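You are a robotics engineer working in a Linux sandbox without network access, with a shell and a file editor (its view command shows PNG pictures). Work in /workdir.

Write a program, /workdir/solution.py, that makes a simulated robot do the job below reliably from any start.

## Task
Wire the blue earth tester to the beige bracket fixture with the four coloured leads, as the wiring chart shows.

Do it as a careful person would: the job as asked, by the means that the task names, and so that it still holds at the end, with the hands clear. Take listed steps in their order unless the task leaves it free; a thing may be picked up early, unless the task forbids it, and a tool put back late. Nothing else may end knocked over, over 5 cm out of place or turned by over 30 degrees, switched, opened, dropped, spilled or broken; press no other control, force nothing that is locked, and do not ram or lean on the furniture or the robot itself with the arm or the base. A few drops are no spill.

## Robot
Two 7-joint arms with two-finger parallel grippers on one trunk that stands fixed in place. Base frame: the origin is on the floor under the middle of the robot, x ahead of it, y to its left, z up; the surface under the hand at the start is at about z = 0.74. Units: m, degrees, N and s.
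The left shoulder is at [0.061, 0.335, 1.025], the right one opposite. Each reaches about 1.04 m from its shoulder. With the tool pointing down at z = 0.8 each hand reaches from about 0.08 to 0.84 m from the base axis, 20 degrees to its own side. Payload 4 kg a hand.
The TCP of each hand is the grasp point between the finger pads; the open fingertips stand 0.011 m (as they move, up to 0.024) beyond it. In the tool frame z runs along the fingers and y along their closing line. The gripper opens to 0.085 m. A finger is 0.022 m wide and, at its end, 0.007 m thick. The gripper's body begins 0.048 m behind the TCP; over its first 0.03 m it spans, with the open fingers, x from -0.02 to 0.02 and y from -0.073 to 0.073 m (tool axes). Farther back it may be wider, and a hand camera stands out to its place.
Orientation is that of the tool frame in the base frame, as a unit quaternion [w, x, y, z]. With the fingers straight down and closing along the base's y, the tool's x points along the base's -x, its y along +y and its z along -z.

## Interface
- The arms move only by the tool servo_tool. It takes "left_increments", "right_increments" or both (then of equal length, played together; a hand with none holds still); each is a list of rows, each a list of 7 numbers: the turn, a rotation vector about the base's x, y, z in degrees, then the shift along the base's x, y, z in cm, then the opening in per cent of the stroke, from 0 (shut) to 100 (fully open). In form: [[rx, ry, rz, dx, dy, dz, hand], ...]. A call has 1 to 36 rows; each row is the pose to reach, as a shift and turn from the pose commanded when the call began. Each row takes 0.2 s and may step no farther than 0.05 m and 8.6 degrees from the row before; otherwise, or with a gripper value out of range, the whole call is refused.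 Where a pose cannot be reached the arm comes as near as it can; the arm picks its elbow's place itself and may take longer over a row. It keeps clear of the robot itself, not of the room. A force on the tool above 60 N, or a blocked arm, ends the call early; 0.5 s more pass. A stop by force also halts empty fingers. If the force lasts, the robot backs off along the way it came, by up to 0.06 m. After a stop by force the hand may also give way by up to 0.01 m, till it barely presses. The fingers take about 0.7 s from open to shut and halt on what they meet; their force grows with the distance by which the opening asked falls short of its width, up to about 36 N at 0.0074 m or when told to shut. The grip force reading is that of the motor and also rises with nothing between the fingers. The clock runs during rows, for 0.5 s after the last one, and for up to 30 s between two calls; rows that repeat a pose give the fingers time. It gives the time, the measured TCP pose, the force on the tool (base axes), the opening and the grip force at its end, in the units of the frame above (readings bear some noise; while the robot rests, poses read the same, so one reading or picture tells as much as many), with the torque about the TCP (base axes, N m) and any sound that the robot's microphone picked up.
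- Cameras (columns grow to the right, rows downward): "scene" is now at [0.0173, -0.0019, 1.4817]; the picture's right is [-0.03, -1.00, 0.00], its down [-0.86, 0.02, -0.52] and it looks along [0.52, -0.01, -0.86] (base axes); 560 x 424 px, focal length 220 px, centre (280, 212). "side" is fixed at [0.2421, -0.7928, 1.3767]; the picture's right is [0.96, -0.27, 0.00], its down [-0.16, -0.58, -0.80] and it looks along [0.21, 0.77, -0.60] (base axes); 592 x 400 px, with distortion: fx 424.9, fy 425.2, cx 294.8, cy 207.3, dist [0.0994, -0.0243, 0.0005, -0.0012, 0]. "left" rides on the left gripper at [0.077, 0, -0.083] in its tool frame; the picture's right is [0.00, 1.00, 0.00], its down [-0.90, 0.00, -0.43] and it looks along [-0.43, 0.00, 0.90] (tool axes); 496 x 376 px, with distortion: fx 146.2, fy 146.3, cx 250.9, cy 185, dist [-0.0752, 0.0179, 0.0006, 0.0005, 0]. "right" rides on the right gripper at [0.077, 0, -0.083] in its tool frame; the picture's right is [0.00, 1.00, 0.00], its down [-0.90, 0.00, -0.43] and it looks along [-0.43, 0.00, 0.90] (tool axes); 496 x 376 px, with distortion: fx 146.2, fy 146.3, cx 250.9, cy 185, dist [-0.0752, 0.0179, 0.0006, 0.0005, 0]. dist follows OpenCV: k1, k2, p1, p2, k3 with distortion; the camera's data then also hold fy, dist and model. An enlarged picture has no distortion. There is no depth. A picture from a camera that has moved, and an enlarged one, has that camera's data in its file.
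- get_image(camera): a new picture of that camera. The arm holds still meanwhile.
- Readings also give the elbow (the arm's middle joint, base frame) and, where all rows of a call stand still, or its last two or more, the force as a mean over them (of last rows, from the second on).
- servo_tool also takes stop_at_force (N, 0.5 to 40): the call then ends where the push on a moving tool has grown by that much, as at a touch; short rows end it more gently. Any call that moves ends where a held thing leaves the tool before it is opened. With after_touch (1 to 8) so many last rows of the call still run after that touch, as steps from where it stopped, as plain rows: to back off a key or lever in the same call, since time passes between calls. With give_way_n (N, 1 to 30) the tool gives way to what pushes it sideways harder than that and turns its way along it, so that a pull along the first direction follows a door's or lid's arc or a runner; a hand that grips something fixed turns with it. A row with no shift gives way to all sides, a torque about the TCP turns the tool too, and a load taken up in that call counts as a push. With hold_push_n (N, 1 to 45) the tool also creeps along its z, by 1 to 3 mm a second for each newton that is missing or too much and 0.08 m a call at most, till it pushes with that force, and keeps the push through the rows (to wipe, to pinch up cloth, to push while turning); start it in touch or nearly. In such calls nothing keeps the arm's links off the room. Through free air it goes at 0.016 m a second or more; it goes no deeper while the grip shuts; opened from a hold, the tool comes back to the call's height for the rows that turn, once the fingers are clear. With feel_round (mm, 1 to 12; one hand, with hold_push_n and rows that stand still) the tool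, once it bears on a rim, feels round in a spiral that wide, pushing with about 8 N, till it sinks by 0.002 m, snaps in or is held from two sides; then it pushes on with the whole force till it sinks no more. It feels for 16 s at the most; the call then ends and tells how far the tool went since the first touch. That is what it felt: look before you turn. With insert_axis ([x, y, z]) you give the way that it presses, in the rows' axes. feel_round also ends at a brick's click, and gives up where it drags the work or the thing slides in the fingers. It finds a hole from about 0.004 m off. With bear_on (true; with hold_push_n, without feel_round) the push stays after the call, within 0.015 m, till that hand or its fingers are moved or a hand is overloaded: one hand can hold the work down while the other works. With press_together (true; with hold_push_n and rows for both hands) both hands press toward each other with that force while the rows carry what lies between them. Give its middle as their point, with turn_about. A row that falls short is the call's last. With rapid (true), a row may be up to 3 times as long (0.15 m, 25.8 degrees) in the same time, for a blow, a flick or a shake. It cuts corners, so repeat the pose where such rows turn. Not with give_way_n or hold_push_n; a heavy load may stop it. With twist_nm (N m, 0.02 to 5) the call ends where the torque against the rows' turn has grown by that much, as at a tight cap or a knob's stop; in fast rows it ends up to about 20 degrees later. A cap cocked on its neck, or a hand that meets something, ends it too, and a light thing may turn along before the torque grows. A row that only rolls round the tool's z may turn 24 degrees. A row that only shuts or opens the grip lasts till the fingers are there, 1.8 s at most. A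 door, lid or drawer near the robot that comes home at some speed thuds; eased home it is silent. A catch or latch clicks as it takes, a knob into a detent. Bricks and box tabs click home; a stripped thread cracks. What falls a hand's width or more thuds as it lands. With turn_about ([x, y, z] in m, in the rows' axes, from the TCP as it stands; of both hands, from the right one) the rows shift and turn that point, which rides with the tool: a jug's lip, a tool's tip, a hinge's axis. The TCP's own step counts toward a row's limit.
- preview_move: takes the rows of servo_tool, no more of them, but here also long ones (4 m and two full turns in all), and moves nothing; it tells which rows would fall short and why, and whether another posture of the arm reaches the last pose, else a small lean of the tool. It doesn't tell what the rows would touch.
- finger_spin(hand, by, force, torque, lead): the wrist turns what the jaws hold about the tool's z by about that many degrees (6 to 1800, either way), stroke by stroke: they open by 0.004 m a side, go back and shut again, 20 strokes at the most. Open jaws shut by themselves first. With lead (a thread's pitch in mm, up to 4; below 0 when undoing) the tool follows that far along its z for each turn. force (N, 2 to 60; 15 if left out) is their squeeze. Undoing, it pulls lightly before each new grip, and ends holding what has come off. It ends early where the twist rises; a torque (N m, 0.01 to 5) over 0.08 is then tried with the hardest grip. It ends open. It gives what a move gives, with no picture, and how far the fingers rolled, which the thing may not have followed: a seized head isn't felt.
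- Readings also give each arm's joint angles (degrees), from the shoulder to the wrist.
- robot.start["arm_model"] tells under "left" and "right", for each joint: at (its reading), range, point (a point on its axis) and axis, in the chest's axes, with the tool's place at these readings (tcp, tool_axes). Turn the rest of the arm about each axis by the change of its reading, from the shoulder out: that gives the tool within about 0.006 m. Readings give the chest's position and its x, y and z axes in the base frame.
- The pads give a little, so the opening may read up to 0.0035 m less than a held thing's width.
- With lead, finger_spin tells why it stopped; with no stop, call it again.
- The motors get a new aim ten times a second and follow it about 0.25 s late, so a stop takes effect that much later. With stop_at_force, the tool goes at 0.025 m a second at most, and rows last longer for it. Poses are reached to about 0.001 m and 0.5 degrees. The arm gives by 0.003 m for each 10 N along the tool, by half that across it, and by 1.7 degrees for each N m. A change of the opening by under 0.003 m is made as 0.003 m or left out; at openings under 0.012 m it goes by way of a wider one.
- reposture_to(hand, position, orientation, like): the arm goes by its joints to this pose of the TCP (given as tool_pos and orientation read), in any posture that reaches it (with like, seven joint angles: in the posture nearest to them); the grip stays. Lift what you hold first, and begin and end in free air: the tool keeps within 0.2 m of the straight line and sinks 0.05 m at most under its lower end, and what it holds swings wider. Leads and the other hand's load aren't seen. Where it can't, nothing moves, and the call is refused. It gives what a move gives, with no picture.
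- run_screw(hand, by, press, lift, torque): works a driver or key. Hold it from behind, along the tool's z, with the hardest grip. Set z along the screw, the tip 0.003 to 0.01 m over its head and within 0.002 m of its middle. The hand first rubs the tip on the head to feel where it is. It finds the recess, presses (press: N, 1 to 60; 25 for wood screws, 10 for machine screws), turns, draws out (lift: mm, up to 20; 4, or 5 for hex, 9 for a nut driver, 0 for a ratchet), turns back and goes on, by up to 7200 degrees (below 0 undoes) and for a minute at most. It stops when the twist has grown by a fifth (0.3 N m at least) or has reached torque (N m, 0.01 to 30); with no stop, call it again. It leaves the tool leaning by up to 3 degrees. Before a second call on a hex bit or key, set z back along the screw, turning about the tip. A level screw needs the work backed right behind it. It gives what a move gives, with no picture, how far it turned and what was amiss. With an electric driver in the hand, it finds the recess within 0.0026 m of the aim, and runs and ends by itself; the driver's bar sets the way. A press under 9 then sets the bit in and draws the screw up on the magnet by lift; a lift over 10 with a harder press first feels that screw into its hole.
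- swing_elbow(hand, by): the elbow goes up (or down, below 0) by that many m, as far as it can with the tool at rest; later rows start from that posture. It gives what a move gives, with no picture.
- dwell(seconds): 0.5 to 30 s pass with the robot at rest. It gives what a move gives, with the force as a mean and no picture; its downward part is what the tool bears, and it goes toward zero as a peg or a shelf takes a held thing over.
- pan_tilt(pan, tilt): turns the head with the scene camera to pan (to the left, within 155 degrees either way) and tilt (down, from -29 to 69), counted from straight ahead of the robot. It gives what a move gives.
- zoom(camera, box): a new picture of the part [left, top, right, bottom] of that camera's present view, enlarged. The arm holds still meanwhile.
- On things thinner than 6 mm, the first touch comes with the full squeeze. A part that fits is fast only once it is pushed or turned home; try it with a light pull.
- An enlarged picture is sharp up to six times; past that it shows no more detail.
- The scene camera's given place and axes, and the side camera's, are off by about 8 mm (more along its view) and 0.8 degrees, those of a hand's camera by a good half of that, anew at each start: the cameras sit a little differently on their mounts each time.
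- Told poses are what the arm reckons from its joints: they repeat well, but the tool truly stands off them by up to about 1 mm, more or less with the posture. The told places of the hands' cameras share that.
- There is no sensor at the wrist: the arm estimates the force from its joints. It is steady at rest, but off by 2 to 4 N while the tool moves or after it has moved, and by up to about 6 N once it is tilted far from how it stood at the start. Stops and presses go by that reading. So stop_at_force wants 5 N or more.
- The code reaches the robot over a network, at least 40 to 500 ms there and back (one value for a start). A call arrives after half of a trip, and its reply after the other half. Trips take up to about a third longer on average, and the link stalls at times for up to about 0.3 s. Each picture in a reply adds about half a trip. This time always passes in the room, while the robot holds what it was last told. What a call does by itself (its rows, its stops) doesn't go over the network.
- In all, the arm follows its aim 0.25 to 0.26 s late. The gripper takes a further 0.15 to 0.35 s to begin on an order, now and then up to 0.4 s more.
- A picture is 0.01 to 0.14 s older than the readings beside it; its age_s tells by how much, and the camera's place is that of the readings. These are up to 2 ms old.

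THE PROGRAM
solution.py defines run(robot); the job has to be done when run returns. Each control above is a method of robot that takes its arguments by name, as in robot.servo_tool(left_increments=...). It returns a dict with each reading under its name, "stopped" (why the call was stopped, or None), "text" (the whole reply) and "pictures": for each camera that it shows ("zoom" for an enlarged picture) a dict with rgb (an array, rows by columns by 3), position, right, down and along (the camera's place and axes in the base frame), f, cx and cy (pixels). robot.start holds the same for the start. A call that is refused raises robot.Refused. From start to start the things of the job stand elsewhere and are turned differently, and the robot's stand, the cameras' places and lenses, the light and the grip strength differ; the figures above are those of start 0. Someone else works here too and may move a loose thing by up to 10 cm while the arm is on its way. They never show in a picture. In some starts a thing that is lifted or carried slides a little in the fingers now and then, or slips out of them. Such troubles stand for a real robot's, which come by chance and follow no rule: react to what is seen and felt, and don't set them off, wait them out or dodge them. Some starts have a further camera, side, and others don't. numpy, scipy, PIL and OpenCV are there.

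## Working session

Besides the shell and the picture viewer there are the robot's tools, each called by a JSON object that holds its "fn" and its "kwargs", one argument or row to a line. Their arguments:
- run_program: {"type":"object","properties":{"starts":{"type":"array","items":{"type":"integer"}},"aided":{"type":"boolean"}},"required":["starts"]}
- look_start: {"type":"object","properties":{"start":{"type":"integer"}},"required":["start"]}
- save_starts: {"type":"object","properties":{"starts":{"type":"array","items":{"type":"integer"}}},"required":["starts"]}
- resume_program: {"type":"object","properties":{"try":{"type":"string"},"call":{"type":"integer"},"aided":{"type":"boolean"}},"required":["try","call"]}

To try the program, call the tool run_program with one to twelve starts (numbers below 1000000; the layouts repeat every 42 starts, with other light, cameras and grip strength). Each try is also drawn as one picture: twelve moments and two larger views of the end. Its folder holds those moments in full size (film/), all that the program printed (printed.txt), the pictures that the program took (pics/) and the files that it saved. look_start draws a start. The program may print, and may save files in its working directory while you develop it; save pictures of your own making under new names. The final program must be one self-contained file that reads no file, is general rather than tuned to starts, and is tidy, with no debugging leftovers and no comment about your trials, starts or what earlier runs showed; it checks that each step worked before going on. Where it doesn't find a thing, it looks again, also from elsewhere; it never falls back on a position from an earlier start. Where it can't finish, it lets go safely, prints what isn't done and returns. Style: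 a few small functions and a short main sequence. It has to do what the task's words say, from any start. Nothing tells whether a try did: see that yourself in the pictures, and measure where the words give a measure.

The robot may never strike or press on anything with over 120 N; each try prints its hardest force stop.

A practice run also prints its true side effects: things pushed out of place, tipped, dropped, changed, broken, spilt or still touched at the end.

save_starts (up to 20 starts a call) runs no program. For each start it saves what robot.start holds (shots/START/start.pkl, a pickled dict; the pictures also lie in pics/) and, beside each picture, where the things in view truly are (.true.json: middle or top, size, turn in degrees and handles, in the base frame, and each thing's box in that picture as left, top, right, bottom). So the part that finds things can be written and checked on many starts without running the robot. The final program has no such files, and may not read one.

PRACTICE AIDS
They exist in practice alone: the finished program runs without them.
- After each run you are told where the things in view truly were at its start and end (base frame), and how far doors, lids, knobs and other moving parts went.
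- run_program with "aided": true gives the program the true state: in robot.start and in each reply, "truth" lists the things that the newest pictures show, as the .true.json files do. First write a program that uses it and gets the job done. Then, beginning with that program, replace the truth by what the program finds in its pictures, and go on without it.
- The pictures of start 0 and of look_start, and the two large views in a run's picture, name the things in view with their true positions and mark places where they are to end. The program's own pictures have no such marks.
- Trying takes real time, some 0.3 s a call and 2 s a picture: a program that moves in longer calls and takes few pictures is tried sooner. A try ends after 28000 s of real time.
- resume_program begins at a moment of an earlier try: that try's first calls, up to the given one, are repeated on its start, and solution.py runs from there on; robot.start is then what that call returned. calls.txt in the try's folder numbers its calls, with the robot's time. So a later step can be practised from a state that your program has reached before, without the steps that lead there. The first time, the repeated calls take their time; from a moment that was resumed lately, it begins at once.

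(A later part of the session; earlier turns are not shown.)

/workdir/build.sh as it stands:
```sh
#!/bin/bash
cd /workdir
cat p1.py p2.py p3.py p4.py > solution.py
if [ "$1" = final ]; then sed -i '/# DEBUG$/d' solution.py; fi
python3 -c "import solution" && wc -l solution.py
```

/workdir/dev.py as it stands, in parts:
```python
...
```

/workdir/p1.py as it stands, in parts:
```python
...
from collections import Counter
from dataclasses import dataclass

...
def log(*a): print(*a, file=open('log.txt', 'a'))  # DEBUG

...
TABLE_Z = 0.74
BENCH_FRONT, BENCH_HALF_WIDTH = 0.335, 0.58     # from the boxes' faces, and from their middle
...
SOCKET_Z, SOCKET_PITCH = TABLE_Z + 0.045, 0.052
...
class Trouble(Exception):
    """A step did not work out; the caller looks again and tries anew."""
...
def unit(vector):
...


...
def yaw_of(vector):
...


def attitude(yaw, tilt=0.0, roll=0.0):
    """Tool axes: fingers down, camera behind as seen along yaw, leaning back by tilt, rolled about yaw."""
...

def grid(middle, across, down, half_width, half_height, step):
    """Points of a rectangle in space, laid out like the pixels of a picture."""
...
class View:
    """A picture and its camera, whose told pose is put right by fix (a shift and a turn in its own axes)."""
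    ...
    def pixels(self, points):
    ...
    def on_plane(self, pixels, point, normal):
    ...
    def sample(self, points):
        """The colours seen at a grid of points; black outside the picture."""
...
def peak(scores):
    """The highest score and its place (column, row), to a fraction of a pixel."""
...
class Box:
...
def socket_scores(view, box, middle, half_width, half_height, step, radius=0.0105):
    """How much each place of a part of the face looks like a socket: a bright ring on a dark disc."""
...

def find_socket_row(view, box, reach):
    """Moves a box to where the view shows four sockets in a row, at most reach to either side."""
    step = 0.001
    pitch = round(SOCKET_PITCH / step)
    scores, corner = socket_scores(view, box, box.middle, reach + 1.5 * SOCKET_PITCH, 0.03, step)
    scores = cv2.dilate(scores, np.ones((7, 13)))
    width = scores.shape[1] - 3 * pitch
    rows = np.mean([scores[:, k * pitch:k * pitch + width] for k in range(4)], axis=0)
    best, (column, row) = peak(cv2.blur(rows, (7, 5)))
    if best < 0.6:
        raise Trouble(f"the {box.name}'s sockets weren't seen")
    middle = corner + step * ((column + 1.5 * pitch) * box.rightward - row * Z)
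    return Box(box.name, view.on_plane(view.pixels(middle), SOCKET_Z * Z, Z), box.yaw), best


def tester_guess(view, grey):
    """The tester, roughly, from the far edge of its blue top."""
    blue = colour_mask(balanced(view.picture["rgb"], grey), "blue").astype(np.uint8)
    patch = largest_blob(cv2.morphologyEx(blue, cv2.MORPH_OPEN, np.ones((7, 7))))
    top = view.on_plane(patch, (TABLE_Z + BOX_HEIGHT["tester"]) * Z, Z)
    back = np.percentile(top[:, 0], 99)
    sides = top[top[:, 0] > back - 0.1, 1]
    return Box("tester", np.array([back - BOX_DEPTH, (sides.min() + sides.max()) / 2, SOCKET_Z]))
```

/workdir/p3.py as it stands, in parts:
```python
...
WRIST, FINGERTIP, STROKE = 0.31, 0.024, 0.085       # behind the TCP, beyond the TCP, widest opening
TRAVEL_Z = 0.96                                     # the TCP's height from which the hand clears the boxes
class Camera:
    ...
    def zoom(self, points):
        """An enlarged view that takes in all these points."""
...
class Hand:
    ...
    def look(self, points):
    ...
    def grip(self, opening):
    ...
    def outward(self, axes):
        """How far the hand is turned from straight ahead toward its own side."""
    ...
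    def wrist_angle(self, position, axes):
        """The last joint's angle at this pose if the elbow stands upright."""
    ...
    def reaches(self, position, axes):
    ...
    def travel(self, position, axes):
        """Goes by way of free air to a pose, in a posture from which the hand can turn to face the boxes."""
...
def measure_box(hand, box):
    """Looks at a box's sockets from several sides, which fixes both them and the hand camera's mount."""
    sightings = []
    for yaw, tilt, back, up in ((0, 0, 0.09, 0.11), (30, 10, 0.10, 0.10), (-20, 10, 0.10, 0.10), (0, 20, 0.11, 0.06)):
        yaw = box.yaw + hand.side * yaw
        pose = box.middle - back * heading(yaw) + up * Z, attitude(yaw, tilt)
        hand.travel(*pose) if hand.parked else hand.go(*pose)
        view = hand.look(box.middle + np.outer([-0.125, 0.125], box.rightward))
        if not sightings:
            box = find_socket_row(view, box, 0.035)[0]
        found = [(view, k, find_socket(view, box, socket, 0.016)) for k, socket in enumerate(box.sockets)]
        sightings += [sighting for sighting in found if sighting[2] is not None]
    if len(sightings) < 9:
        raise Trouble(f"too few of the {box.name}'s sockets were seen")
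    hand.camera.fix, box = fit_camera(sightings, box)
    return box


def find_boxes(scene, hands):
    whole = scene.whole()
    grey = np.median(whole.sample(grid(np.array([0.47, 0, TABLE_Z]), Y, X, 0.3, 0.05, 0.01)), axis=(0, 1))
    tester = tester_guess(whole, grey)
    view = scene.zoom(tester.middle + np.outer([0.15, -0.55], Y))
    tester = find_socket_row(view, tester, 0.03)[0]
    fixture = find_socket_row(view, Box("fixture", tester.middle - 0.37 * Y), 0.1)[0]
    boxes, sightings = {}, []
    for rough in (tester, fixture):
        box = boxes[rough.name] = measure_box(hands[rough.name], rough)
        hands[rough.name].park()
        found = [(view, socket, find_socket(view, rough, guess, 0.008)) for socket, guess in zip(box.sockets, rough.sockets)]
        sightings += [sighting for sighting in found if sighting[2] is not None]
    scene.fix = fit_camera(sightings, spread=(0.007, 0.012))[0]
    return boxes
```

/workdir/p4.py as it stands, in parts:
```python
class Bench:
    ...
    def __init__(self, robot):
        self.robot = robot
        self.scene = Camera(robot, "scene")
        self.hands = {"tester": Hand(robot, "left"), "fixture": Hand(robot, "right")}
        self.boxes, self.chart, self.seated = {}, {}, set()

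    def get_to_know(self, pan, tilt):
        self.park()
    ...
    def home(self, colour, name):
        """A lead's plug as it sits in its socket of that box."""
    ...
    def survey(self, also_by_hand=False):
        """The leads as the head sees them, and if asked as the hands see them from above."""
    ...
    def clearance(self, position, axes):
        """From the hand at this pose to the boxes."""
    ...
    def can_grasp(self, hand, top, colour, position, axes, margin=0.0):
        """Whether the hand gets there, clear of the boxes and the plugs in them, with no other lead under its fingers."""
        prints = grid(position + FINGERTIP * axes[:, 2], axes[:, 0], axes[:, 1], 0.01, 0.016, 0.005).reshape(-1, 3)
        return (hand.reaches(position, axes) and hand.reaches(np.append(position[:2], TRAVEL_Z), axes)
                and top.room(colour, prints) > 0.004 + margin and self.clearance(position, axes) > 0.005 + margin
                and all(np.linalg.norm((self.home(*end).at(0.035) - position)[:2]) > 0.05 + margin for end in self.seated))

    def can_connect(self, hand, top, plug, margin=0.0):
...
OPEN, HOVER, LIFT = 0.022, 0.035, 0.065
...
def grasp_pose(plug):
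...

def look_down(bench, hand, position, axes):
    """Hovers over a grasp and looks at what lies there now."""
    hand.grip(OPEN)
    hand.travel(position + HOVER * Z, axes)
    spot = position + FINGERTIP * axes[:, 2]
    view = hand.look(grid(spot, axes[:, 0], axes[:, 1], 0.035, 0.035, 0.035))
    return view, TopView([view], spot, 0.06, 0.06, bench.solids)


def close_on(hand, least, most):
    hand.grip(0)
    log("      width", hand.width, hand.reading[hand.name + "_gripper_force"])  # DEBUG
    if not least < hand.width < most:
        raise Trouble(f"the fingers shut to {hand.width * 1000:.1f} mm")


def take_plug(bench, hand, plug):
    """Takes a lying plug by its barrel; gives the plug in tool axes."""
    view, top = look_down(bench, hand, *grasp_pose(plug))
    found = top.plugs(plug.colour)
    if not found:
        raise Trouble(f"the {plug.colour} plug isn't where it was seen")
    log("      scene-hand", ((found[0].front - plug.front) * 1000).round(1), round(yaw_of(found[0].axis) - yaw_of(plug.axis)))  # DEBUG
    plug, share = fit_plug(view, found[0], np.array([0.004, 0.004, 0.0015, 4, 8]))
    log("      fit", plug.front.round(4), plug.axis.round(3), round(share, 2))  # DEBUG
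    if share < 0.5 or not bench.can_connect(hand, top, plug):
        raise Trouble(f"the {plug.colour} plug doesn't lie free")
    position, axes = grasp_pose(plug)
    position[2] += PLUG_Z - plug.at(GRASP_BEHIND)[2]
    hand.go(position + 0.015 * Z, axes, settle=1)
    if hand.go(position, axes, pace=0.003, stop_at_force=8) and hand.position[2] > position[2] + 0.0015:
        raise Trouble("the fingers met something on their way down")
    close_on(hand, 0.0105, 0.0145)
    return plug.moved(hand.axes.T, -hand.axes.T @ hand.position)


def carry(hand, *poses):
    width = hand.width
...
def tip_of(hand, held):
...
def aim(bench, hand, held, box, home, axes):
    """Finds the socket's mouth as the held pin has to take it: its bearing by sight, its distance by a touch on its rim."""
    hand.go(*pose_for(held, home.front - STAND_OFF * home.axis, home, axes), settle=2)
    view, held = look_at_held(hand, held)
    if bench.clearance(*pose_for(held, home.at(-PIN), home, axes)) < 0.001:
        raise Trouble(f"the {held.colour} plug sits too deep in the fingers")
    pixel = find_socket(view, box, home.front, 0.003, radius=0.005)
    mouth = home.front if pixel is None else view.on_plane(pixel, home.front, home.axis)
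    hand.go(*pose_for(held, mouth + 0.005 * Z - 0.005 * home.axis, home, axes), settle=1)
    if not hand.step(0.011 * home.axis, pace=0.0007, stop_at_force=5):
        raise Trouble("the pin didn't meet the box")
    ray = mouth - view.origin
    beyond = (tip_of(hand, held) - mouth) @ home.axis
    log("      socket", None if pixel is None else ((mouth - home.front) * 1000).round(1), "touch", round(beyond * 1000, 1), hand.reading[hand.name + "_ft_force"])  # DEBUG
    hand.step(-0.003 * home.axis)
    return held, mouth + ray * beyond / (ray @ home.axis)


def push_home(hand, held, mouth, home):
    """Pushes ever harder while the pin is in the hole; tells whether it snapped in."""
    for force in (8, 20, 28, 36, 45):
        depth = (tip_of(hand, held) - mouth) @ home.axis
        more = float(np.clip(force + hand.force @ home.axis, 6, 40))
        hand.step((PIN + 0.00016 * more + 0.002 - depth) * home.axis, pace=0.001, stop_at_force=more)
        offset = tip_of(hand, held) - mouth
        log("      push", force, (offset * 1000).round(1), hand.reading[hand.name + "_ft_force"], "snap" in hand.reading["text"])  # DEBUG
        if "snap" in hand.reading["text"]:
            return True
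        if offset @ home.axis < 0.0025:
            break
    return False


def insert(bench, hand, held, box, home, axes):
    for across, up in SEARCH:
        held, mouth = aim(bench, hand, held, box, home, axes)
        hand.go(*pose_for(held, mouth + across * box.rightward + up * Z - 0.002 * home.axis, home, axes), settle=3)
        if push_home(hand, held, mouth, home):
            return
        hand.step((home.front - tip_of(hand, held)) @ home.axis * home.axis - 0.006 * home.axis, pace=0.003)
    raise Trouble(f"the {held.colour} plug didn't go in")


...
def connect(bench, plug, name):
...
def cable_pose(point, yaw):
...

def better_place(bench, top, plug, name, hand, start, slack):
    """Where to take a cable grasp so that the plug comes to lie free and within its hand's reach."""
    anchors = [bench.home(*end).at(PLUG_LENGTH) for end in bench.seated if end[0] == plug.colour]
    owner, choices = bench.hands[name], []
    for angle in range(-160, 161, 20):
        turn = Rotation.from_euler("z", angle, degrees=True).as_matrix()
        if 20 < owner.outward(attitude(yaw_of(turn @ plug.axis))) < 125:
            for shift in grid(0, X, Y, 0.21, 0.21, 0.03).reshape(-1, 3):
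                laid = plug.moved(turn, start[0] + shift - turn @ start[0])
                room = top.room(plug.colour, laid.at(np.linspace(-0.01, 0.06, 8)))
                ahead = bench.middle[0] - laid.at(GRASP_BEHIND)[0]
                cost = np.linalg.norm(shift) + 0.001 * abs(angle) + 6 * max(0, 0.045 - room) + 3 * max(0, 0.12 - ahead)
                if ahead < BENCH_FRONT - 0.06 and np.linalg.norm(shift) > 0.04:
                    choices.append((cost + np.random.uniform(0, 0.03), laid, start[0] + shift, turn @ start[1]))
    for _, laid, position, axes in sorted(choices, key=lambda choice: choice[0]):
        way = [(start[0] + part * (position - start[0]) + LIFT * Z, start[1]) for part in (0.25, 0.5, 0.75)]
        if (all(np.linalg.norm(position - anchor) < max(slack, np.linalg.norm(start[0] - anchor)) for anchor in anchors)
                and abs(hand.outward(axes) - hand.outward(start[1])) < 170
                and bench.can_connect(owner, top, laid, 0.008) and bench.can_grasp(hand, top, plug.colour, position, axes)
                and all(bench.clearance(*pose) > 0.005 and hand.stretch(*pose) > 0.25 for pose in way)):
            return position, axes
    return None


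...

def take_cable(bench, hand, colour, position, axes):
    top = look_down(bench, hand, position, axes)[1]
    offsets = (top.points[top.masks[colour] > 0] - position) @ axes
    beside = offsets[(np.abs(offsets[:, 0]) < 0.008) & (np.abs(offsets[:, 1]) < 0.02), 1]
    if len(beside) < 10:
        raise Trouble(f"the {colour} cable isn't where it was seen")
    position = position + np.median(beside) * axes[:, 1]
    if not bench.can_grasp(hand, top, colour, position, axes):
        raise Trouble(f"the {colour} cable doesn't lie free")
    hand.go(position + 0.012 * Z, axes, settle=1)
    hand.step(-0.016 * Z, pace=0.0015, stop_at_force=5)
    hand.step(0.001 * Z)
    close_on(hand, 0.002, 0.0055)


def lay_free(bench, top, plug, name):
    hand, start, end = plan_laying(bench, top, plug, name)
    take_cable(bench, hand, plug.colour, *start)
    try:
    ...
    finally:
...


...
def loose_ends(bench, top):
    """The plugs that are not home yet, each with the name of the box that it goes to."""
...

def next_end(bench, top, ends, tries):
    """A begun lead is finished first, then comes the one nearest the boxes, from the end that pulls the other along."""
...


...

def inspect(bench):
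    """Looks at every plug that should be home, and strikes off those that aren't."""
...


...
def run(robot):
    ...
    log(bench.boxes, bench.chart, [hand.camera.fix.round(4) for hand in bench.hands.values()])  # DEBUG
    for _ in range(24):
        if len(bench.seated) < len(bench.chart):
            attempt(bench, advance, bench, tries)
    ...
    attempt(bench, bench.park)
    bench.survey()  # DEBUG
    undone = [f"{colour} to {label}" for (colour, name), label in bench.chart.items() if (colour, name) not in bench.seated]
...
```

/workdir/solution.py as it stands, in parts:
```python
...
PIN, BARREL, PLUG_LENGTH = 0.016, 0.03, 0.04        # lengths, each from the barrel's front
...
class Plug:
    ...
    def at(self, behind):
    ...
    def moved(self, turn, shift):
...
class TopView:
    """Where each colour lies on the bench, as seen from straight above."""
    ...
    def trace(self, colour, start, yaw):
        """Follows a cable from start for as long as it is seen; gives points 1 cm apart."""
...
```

```bash
cd /workdir
python3 - <<'E'
s=open('p1.py').read()
a=s.index('def find_socket_row');b=s.index('def tester_guess')
s=s[:a]+'''def find_socket_row(view, box, reach):
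    """Moves a box to where the view shows four sockets in a row, at most reach to either side."""
    step, found = 0.001, []
    pitch = round(SOCKET_PITCH / step)
    for middle in box.middle + np.outer(np.arange(-0.05, 0.051, 0.01), box.inward):
        scores, corner = socket_scores(view, box, middle, reach + 1.5 * SOCKET_PITCH, 0.015, step)
        scores = cv2.dilate(scores, np.ones((5, 9)))
        each = [scores[:, k * pitch:scores.shape[1] - (3 - k) * pitch] for k in range(4)]
        best, (column, row) = peak(cv2.blur(np.mean(each, axis=0) + np.min(each, axis=0), (5, 5)) / 2)
        found.append((best, corner + step * ((column + 1.5 * pitch) * box.rightward - row * Z)))
    best, middle = max(found, key=lambda place: place[0])
    log("   row", box.name, round(best, 2), (middle - box.middle).round(3))  # DEBUG
    if best < 0.6:
        raise Trouble(f"the {box.name}'s sockets weren't seen")
    return Box(box.name, view.on_plane(view.pixels(middle), SOCKET_Z * Z, Z), box.yaw)


'''+s[b:]
open('p1.py','w').write(s)

s=open('p3.py').read()
s=s.replace("((0, 0, 0.09, 0.11), (30, 10, 0.10, 0.10), (-20, 10, 0.10, 0.10), (0, 20, 0.11, 0.06))","((0, 25, 0.07, 0.11), (30, 10, 0.10, 0.10), (0, 0, 0.09, 0.10), (-20, 10, 0.10, 0.10), (0, 20, 0.09, 0.06))")
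s=s.replace("np.outer([-0.125, 0.125], box.rightward)","np.outer([-0.135, 0.135], box.rightward)")
s=s.replace("find_socket_row(view, box, 0.035)[0]","find_socket_row(view, box, 0.04)").replace("0.03)[0]","0.04)").replace("0.1)[0]","0.1)")
s=s.replace("if len(sightings) < 9:","log('   sightings', len(sightings))  # DEBUG\n    if len(sightings) < 10:")
s=s.replace("    whole = scene.whole()\n","    scene.fix = np.zeros(6)\n    whole = scene.whole()\n")
open('p3.py','w').write(s)

s=open('p4.py').read()
s=s.replace('''        self.boxes, self.chart, self.seated = {}, {}, set()
''','''        self.boxes, self.chart, self.seated = {}, {}, set()
        self.shunned = []       # places where a grasp has failed since the leads last moved
''')
s=s.replace('''        return (hand.reaches(position, axes) and hand.reaches(np.append(position[:2], TRAVEL_Z), axes)
                and top.room(colour, prints) > 0.004 + margin and self.clearance(position, axes) > 0.005 + margin
                and all(np.linalg.norm((self.home(*end).at(0.035) - position)[:2]) > 0.05 + margin for end in self.seated))
''','''        taboo = [(self.home(*end).at(0.035), 0.05 + margin) for end in self.seated] + [(spot, 0.025) for spot in self.shunned]
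        return (hand.reaches(position, axes) and hand.reaches(np.append(position[:2], TRAVEL_Z), axes)
                and top.room(colour, prints) > 0.004 + margin and self.clearance(position, axes) > 0.005 + margin
                and all(np.linalg.norm((spot - position)[:2]) > radius for spot, radius in taboo))
''')
a=s.index('def look_down');b=s.index('def close_on')
s=s[:a]+'''@contextmanager
def hovering(bench, hand, position, axes):
    """Looks at what lies under a planned grasp now. If the grasp then fails, its place is shunned."""
    try:
        hand.grip(OPEN)
        hand.travel(position + HOVER * Z, axes)
        spot = position + FINGERTIP * axes[:, 2]
        view = hand.look(grid(spot, axes[:, 0], axes[:, 1], 0.04, 0.04, 0.04))
        yield view, TopView([view], spot, 0.06, 0.06, bench.solids)
    except (Trouble, bench.robot.Refused):
        bench.shunned.append(position)
        raise
    bench.shunned.clear()


'''+s[b:]
def indent_with(s,start,first,new_first):
    a=s.index(first,s.index(start)); b=s.index('\n\n\n',a)
    body=s[a+len(first):b]
    body='\n'.join('    '+l if l else l for l in body.split('\n'))
    return s[:a]+new_first+body+s[b:]
s=indent_with(s,'def take_plug',"    view, top = look_down(bench, hand, *grasp_pose(plug))\n","    with hovering(bench, hand, *grasp_pose(plug)) as (view, top):\n")
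s=indent_with(s,'def take_cable',"    top = look_down(bench, hand, position, axes)[1]\n","    with hovering(bench, hand, position, axes) as (_, top):\n")
s=s.replace("        return plug.moved(hand.axes.T, -hand.axes.T @ hand.position)\n\n\ndef carry","    return plug.moved(hand.axes.T, -hand.axes.T @ hand.position)\n\n\ndef carry")
s=s.replace("hand.step(0.011 * home.axis, pace=0.0007","hand.step(0.016 * home.axis, pace=0.0007")
a=s.index('def push_home');b=s.index('def insert')
s=s[:a]+'''def push_home(hand, held, mouth, home):
    """Pushes step by step, yielding to side loads, and eases off again; tells whether the plug snapped in."""
    def depth():
        return (tip_of(hand, held) - mouth) @ home.axis

    unloaded = hand.force
    hand.step((0.011 - depth()) * home.axis, pace=0.001, stop_at_force=8)
    aimed = hand.position
    for _ in range(24):
        load = hand.force - unloaded
        push = -load @ home.axis
        log("      push", ((tip_of(hand, held) - mouth) * 1000).round(1), load.round(0), "snap" in hand.reading["text"])  # DEBUG
        if "snap" in hand.reading["text"] or push > (14 if depth() < 0.003 else 46) or depth() > PIN + 0.004:
            break
        shift = 0.002 * home.axis + 0.0002 * (load + push * home.axis)
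        aimed = hand.position if hand.step(shift, pace=0.0012, settle=1) else aimed + shift
    snapped = "snap" in hand.reading["text"]
    hand.step(hand.position - aimed, pace=0.003)
    log("      eased", ((tip_of(hand, held) - mouth) * 1000).round(1), (hand.force - unloaded).round(0), "snap" in hand.reading["text"])  # DEBUG
    return snapped


'''+s[b:]
a=s.index('def better_place');b=s.index('def take_cable')
s=s[:a]+'''def outcomes(plug, grasp, near):
    """Moves of a cable grasp, each with where the plug goes: as one with the fingers if it is near them, else in tow."""
    for shift in grid(0, X, Y, 0.21, 0.21, 0.03).reshape(-1, 3):
        before, after = (plug.front - grasp) * [1, 1, 0], (plug.front - grasp - shift) * [1, 1, 0]
        if near and np.linalg.norm(shift) > 0.04:
            for angle in range(-160, 161, 20):
                turn = Rotation.from_euler("z", angle, degrees=True).as_matrix()
                yield shift, angle, plug.moved(turn, grasp + shift - turn @ grasp)
        elif not near and np.linalg.norm(after) > np.linalg.norm(before) + 0.04:
            yield shift, 0, Plug(plug.colour, plug.front - after + unit(after) * (np.linalg.norm(before) + 0.02), unit(after))


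def better_place(bench, top, plug, owner, hand, start, near, slack):
    """Where to take a cable grasp so that the plug comes to lie free and within its own hand's reach."""
    def cost(outcome):
        shift, angle, laid = outcome
        room, ahead = top.room(plug.colour, laid.at(np.linspace(-0.01, 0.06, 8))), (bench.middle - laid.front) @ X
        return (np.linalg.norm(shift) + 0.001 * abs(angle) + 5 * max(0, 0.045 - room) + 4 * max(0, 0.12 - ahead)
                + 0.005 * max(0, abs(owner.outward(attitude(yaw_of(laid.axis))) - 80) - 40) + np.random.uniform(0, 0.03))

    anchors = [bench.home(*end).at(PLUG_LENGTH) for end in bench.seated if end[0] == plug.colour]
    for shift, angle, laid in sorted(outcomes(plug, start[0], near), key=cost):
        position, axes = start[0] + shift, attitude(yaw_of(-start[1][:, 0]) + angle)
        way = [(start[0] + part * shift + LIFT * Z, attitude(yaw_of(-start[1][:, 0]) + part * angle)) for part in np.arange(0.1, 1, 0.1)]
        if (min(position[0], laid.at(PLUG_LENGTH)[0], laid.front[0]) > bench.middle[0] - BENCH_FRONT + 0.05
                and all(np.linalg.norm(position - anchor) < max(slack, np.linalg.norm(start[0] - anchor)) for anchor in anchors)
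                and bench.can_grasp(hand, top, plug.colour, position, axes) and (not near or bench.can_connect(owner, top, laid, 0.008))
                and all(bench.clearance(*pose) > 0.005 and hand.reaches(*pose) for pose in way)):
            return position, axes
    return None


def plan_laying(bench, top, plug, name):
    """A hand, a grasp on the cable as near the plug as there is room, and the place to take it to; or None."""
    path, owner = top.trace(plug.colour, plug.at(PLUG_LENGTH), yaw_of(-plug.axis)), bench.hands[name]
    for k in range(2, len(path) - 10):
        yaw = yaw_of(path[k - 1] - path[k + 1])
        grasps = [(hand, cable_pose(path[k], yaw + flip)) for hand in bench.hands.values() for flip in (0, 180)]
        for hand, start in sorted(grasps, key=lambda grasp: abs(grasp[0].wrist_angle(*grasp[1]) - 90)):
            if bench.can_grasp(hand, top, plug.colour, *start, margin=0.003):
                end = better_place(bench, top, plug, owner, hand, start, k < 7, 0.01 * (len(path) - k) - 0.06)
                if end:
                    log("      lay", hand.name, k, start[0].round(3), round(yaw_of(-start[1][:, 0])), end[0].round(3), round(yaw_of(-end[1][:, 0])))  # DEBUG
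                    return hand, start, end
    return None


'''+s[b:]
s=s.replace('''def lay_free(bench, top, plug, name):
    hand, start, end = plan_laying(bench, top, plug, name)
    take_cable(bench, hand, plug.colour, *start)''','''def lay_free(bench, colour, hand, start, end):
    take_cable(bench, hand, colour, *start)''')
a=s.index('def next_end');b=s.index('def inspect')
s=s[:a]+'''def in_order(bench, top, ends, tries):
    """A begun lead comes first, then the one nearest the boxes. Its ends are freed before either is plugged in,
    and it is begun from the end that pulls the other along."""
    def rank(end):
        plug, name = end
        lead = [other.front for other, _ in ends if other.colour == plug.colour]
        pull = sum(np.linalg.norm(front - bench.home(plug.colour, name).front) for front in lead if front is not plug.front)
        return tries[plug.colour, name] // 4, len(lead), -np.mean(lead, axis=0)[0], bench.can_connect(bench.hands[name], top, plug), -pull
    return sorted(ends, key=rank)


def advance(bench, tries):
    """Looks over the bench and does the next thing: plugs an end in, or lays it where it can be taken."""
    top = bench.survey()
    ends = loose_ends(bench, top)
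    if sum(plug.seen for plug, _ in ends) < len(bench.chart) - len(bench.seated):
        top = bench.survey(also_by_hand=True)
        ends = loose_ends(bench, top)
    for plug, name in in_order(bench, top, ends, tries):
        tries[plug.colour, name] += 1
        log("==", round(max(h.reading["t"] for h in bench.hands.values())), plug.colour, name, tries[plug.colour, name], plug.front.round(3), round(yaw_of(plug.axis)), plug.seen, len(ends))  # DEBUG
        if bench.can_connect(bench.hands[name], top, plug):
            return connect(bench, plug, name)
        if plan := plan_laying(bench, top, plug, name):
            return lay_free(bench, plug.colour, *plan)
        log("      NOPLAN")  # DEBUG
    bench.shunned.clear()
    raise Trouble("no loose end can be taken")


'''+s[b:]
s=s.replace("for _ in range(24):\n        if len(bench.seated)","for _ in range(40):\n        if len(bench.seated)")
s=s.replace("    bench.survey()  # DEBUG","    bench.chart and bench.survey()  # DEBUG")
open('p4.py','w').write(s)
s=open('p1.py').read()
s=s.replace("from dataclasses","from contextlib import contextmanager\nfrom dataclasses")
open('p1.py','w').write(s)
E
./build.sh
cat > t6.py <<'E'
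from dev import *
from solution import *
import solution
solution.log=print
for s,f in ((5,'011'),(11,'010'),(12,'011'),(1,None),(3,None)):
    d=f'runs/015_start{s}/pics/'
    whole=View(load(sorted(glob.glob(d+'*scene.png'))[1]))
    grey=np.median(whole.sample(grid(np.array([0.47, 0, TABLE_Z]), Y, X, 0.3, 0.05, 0.01)), axis=(0, 1))
    t=tester_guess(whole,grey); zs=sorted(glob.glob(d+'*zoom.png'))
    t=find_socket_row(View(load(zs[0])),t,0.04); find_socket_row(View(load(zs[0])),Box('fixture',t.middle-0.37*Y),0.1)
    try: print(s,t.middle,find_socket_row(View(load(zs[1])),t,0.04))
    except Trouble as e: print(s,e)
E
python3 t6.py
cat > summ.py <<'E'
import sys,glob,re
import numpy as np
full='-v' in sys.argv; args=[a for a in sys.argv[1:] if a!='-v']
for d in sorted(glob.glob('runs/%s_*'%args[0]),key=lambda d:int(d.split('start')[1])):
    if len(args)>1 and d.split('start')[1] not in args[1:]: continue
    try: T=open(d+'/log.txt').read()
    except: continue
    num=lambda l:[float(x) for x in re.findall(r'-?\d+\.?\d*',l)]
    P=np.array([num(l)[:6] for l in T.split('\n') if l.strip().startswith('push')]+[[0]*6])
    print('###',d[5:],'rows',re.findall(r'row \w+ ([\d.]+)',T),'sight',re.findall(r'sightings (\d+)',T),'aims',T.count('socket '),'lays',T.count('lay '),'maxF',-P[:,3].min(),'side',np.abs(P[:,4:6]).max(),'maxdepth',P[:,0].max())
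    for b in re.split(r'\n(?===)',T):
        if any(k in b for k in ('TROUBLE','SHORT','stop:','NOPLAN')) or b.count('socket ')>1 or (full and 'lay ' in b):
            keep=('==','TROUBLE','SHORT','stop:','lay ','NOPLAN')+(('held','socket','eased','fit','width') if full else ())
            print('  ',' | '.join(re.sub(r'\s+',' ',l.strip())[:130] for l in b.split('\n') if any(k in l for k in keep))[:700])
E
```

```text
995 solution.py
   row tester 0.89 [0.    0.001 0.006]
   row fixture 0.91 [0.    0.019 0.003]
   row tester 0.74 [ 0.03  -0.014 -0.007]
5 [0.505  0.0342 0.785 ] Box(name='tester', middle=array([0.5285, 0.0209, 0.785 ]), yaw=0.0)
   row tester 0.92 [-0.01  -0.001  0.01 ]
   row fixture 0.95 [-0.01   0.019  0.011]
   row tester 0.64 [-0.02  -0.007  0.013]
11 [0.6507 0.033  0.785 ] Box(name='tester', middle=array([0.6412, 0.0249, 0.785 ]), yaw=0.0)
   row tester 0.9 [-0.01  -0.002  0.012]
   row fixture 0.94 [-0.01   0.025  0.016]
   row tester 0.58 [ 0.     0.036 -0.009]
12 the tester's sockets weren't seen
   row tester 0.91 [-0.01  -0.     0.012]
   row fixture 0.94 [-0.01   0.023  0.016]
   row tester 0.68 [ 0.    -0.003 -0.004]
1 [0.5871 0.0263 0.785 ] Box(name='tester', middle=array([0.5838, 0.0229, 0.785 ]), yaw=0.0)
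   row tester 0.91 [ 0.01  -0.001 -0.   ]
   row fixture 0.95 [0.    0.03  0.005]
   row tester 0.76 [ 0.02   0.006 -0.004]
3 [0.6111 0.1195 0.785 ] Box(name='tester', middle=array([0.6271, 0.1249, 0.785 ]), yaw=0.0)
```

```bash
cd /workdir; wc -l p?.py solution.py; cat build.sh; cat p1.py
```

```text
  202 p1.py
  189 p2.py
  180 p3.py
  424 p4.py
  995 solution.py
 1990 total
#!/bin/bash
cd /workdir
cat p1.py p2.py p3.py p4.py > solution.py
if [ "$1" = final ]; then sed -i '/# DEBUG$/d' solution.py; fi
python3 -c "import solution" && wc -l solution.py
"""Wires the earth tester to the bracket fixture with the four leads, as the wiring chart shows."""
from collections import Counter
from contextlib import contextmanager
from dataclasses import dataclass

import cv2
import numpy as np
from scipy.optimize import least_squares, linear_sum_assignment
from scipy.spatial.transform import Rotation

X, Y, Z = np.eye(3)
def log(*a): print(*a, file=open('log.txt', 'a'))  # DEBUG

# The bench and the two boxes (m).
TABLE_Z = 0.74
BENCH_FRONT, BENCH_HALF_WIDTH = 0.335, 0.58     # from the boxes' faces, and from their middle
BOX_HALF_WIDTH, BOX_DEPTH = 0.11, 0.17
BOX_HEIGHT = {"tester": 0.122, "fixture": 0.095}
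SOCKET_Z, SOCKET_PITCH = TABLE_Z + 0.045, 0.052
SOCKET_LABELS = {"tester": "ABCD", "fixture": "1234"}
HUES = {"red": 0, "yellow": 46, "green": 130, "blue": 217}


class Trouble(Exception):
    """A step did not work out; the caller looks again and tries anew."""


# ---------------------------------------------------------------- geometry

def unit(vector):
    return vector / np.linalg.norm(vector, axis=-1, keepdims=True)


def heading(yaw):
    return np.array([np.cos(np.radians(yaw)), np.sin(np.radians(yaw)), 0.0])


def yaw_of(vector):
    return float(np.degrees(np.arctan2(vector[1], vector[0])))


def attitude(yaw, tilt=0.0, roll=0.0):
    """Tool axes: fingers down, camera behind as seen along yaw, leaning back by tilt, rolled about yaw."""
    return Rotation.from_euler("yxz", [-tilt, roll, yaw], degrees=True).as_matrix() @ np.diag([-1.0, 1.0, -1.0])


def grid(middle, across, down, half_width, half_height, step):
    """Points of a rectangle in space, laid out like the pixels of a picture."""
    columns, rows = (np.arange(-round(half / step), round(half / step) + 1) * step for half in (half_width, half_height))
    return middle + columns[None, :, None] * across + rows[:, None, None] * down


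class View:
    """A picture and its camera, whose told pose is put right by fix (a shift and a turn in its own axes)."""

    def __init__(self, picture, fix=np.zeros(6)):
        self.picture = picture
        told = np.stack([picture[name] for name in ("right", "down", "along")], axis=1)
        self.origin = picture["position"] + told @ fix[:3]
        self.axes = (Rotation.from_matrix(told) * Rotation.from_rotvec(fix[3:])).as_matrix()
        self.centre = np.array([picture["cx"], picture["cy"]]) - 0.5

    def pixels(self, points):
        local = (points - self.origin) @ self.axes
        flat = local[..., :2] / np.maximum(local[..., 2:], 1e-3)
        if "dist" in self.picture:
            radius = (flat ** 2).sum(axis=-1, keepdims=True)
            flat = flat * (1 + self.picture["dist"][0] * radius + self.picture["dist"][1] * radius ** 2)
        return self.centre + self.picture["f"] * flat

    def rays(self, pixels):
        flat = (pixels - self.centre) / self.picture["f"]
        return unit(flat @ self.axes[:, :2].T + self.axes[:, 2])

    def on_plane(self, pixels, point, normal):
        rays = self.rays(pixels)
        return self.origin + rays * np.expand_dims((point - self.origin) @ normal / (rays @ normal), -1)

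    def sample(self, points):
        """The colours seen at a grid of points; black outside the picture."""
        return lookup(self.picture["rgb"].astype(np.float32), self.pixels(points))


def lookup(image, pixels):
    return cv2.remap(image, np.ascontiguousarray(pixels, np.float32), None, cv2.INTER_LINEAR)


def peak(scores):
    """The highest score and its place (column, row), to a fraction of a pixel."""
    _, best, _, (column, row) = cv2.minMaxLoc(scores)
    place = np.array([column, row], float)
    if 0 < column < scores.shape[1] - 1 and 0 < row < scores.shape[0] - 1:
        for axis, (a, b, c) in enumerate((scores[row, column - 1:column + 2], scores[row - 1:row + 2, column])):
            place[axis] += 0.5 * (a - c) / min(a - 2 * b + c, -1e-9)
    return best, place


# ---------------------------------------------------------------- colours

def balanced(rgb, grey):
    """Takes the colour cast out of a picture, given how the grey bench looks in it."""
    return (rgb * (140.0 / grey)).astype(np.float32)


def colour_mask(rgb, colour):
    hue, saturation, value = cv2.split(cv2.cvtColor(rgb, cv2.COLOR_RGB2HSV))
    off = np.abs((hue - HUES[colour] + 180) % 360 - 180)
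    return (off < (18 if colour in ("red", "yellow") else 35)) & (saturation > 0.36) & (value * saturation > 30)


def largest_blob(mask):
    count, labels, stats, _ = cv2.connectedComponentsWithStats(mask.astype(np.uint8))
    if count < 2:
        raise Trouble("a thing that was looked for isn't in the picture")
    return np.argwhere(labels == 1 + np.argmax(stats[1:, cv2.CC_STAT_AREA]))[:, ::-1].astype(float)


# ---------------------------------------------------------------- boxes and sockets

@dataclass
class Box:
    name: str
    middle: np.ndarray      # on the front face, midway between the sockets
    yaw: float = 0.0        # of the way into the sockets

    @property
    def inward(self):
        return heading(self.yaw)

    @property
    def rightward(self):
        return heading(self.yaw - 90)

    @property
    def sockets(self):
        return self.middle + np.outer(np.arange(4) - 1.5, SOCKET_PITCH * self.rightward)

    def socket(self, label):
        return self.sockets[SOCKET_LABELS[self.name].index(label)]

    @property
    def corners(self):
        """Of a block that holds the box and the lugs at its sides."""
        foot = np.append(self.middle[:2], TABLE_Z)
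        return np.array([foot + a * self.inward + side * b * self.rightward + c * Z
                         for a, b in ((-0.003, BOX_HALF_WIDTH + 0.003), (0.06, BOX_HALF_WIDTH + 0.03), (BOX_DEPTH, BOX_HALF_WIDTH + 0.03))
                         for side in (-1, 1) for c in (0, BOX_HEIGHT[self.name])])

    def distance(self, points):
        """From each point to the box."""
        offset = points - self.middle
        gaps = [np.abs(offset @ self.inward - BOX_DEPTH / 2) - BOX_DEPTH / 2,
                np.abs(offset @ self.rightward) - BOX_HALF_WIDTH,
                points[..., 2] - TABLE_Z - BOX_HEIGHT[self.name]]
        return np.linalg.norm(np.maximum(gaps, 0), axis=0)


def socket_scores(view, box, middle, half_width, half_height, step, radius=0.0105):
    """How much each place of a part of the face looks like a socket: a bright ring on a dark disc."""
    blur = max(0.0003, 0.9 * np.linalg.norm(middle - view.origin) / view.picture["f"])
    distance = np.linalg.norm(grid(0, X, Y, radius, radius, step / 3), axis=-1)
    pattern = ((distance > 0.008) | (np.abs(distance - 0.003) < 0.0003)).astype(np.float32)
    size = 2 * round(radius / step) + 1
    pattern = cv2.resize(cv2.GaussianBlur(pattern, (0, 0), 3 * blur / step), (size, size), interpolation=cv2.INTER_AREA)
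    points = grid(middle, box.rightward, -Z, half_width + radius, half_height + radius, step)
    scores = cv2.matchTemplate(view.sample(points)[..., 2].copy(), pattern, cv2.TM_CCOEFF_NORMED)
    return scores, points[size // 2, size // 2]


def find_socket(view, box, guess, reach, radius=0.0105):
    """The pixel of the socket near guess, or None."""
    step = 0.0002
    scores, corner = socket_scores(view, box, guess, reach, reach, step, radius)
    best, (column, row) = peak(scores)
    return view.pixels(corner + step * (column * box.rightward - row * Z)) if best > 0.65 else None


def find_socket_row(view, box, reach):
    """Moves a box to where the view shows four sockets in a row, at most reach to either side."""
    step, found = 0.001, []
    pitch = round(SOCKET_PITCH / step)
    for middle in box.middle + np.outer(np.arange(-0.05, 0.051, 0.01), box.inward):
        scores, corner = socket_scores(view, box, middle, reach + 1.5 * SOCKET_PITCH, 0.015, step)
        scores = cv2.dilate(scores, np.ones((5, 9)))
        each = [scores[:, k * pitch:scores.shape[1] - (3 - k) * pitch] for k in range(4)]
        best, (column, row) = peak(cv2.blur(np.mean(each, axis=0) + np.min(each, axis=0), (5, 5)) / 2)
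        found.append((best, corner + step * ((column + 1.5 * pitch) * box.rightward - row * Z)))
    best, middle = max(found, key=lambda place: place[0])
    log("   row", box.name, round(best, 2), (middle - box.middle).round(3))  # DEBUG
    if best < 0.6:
        raise Trouble(f"the {box.name}'s sockets weren't seen")
    return Box(box.name, view.on_plane(view.pixels(middle), SOCKET_Z * Z, Z), box.yaw)


def tester_guess(view, grey):
    """The tester, roughly, from the far edge of its blue top."""
    blue = colour_mask(balanced(view.picture["rgb"], grey), "blue").astype(np.uint8)
    patch = largest_blob(cv2.morphologyEx(blue, cv2.MORPH_OPEN, np.ones((7, 7))))
    top = view.on_plane(patch, (TABLE_Z + BOX_HEIGHT["tester"]) * Z, Z)
    back = np.percentile(top[:, 0], 99)
    sides = top[top[:, 0] > back - 0.1, 1]
    return Box("tester", np.array([back - BOX_DEPTH, (sides.min() + sides.max()) / 2, SOCKET_Z]))
```

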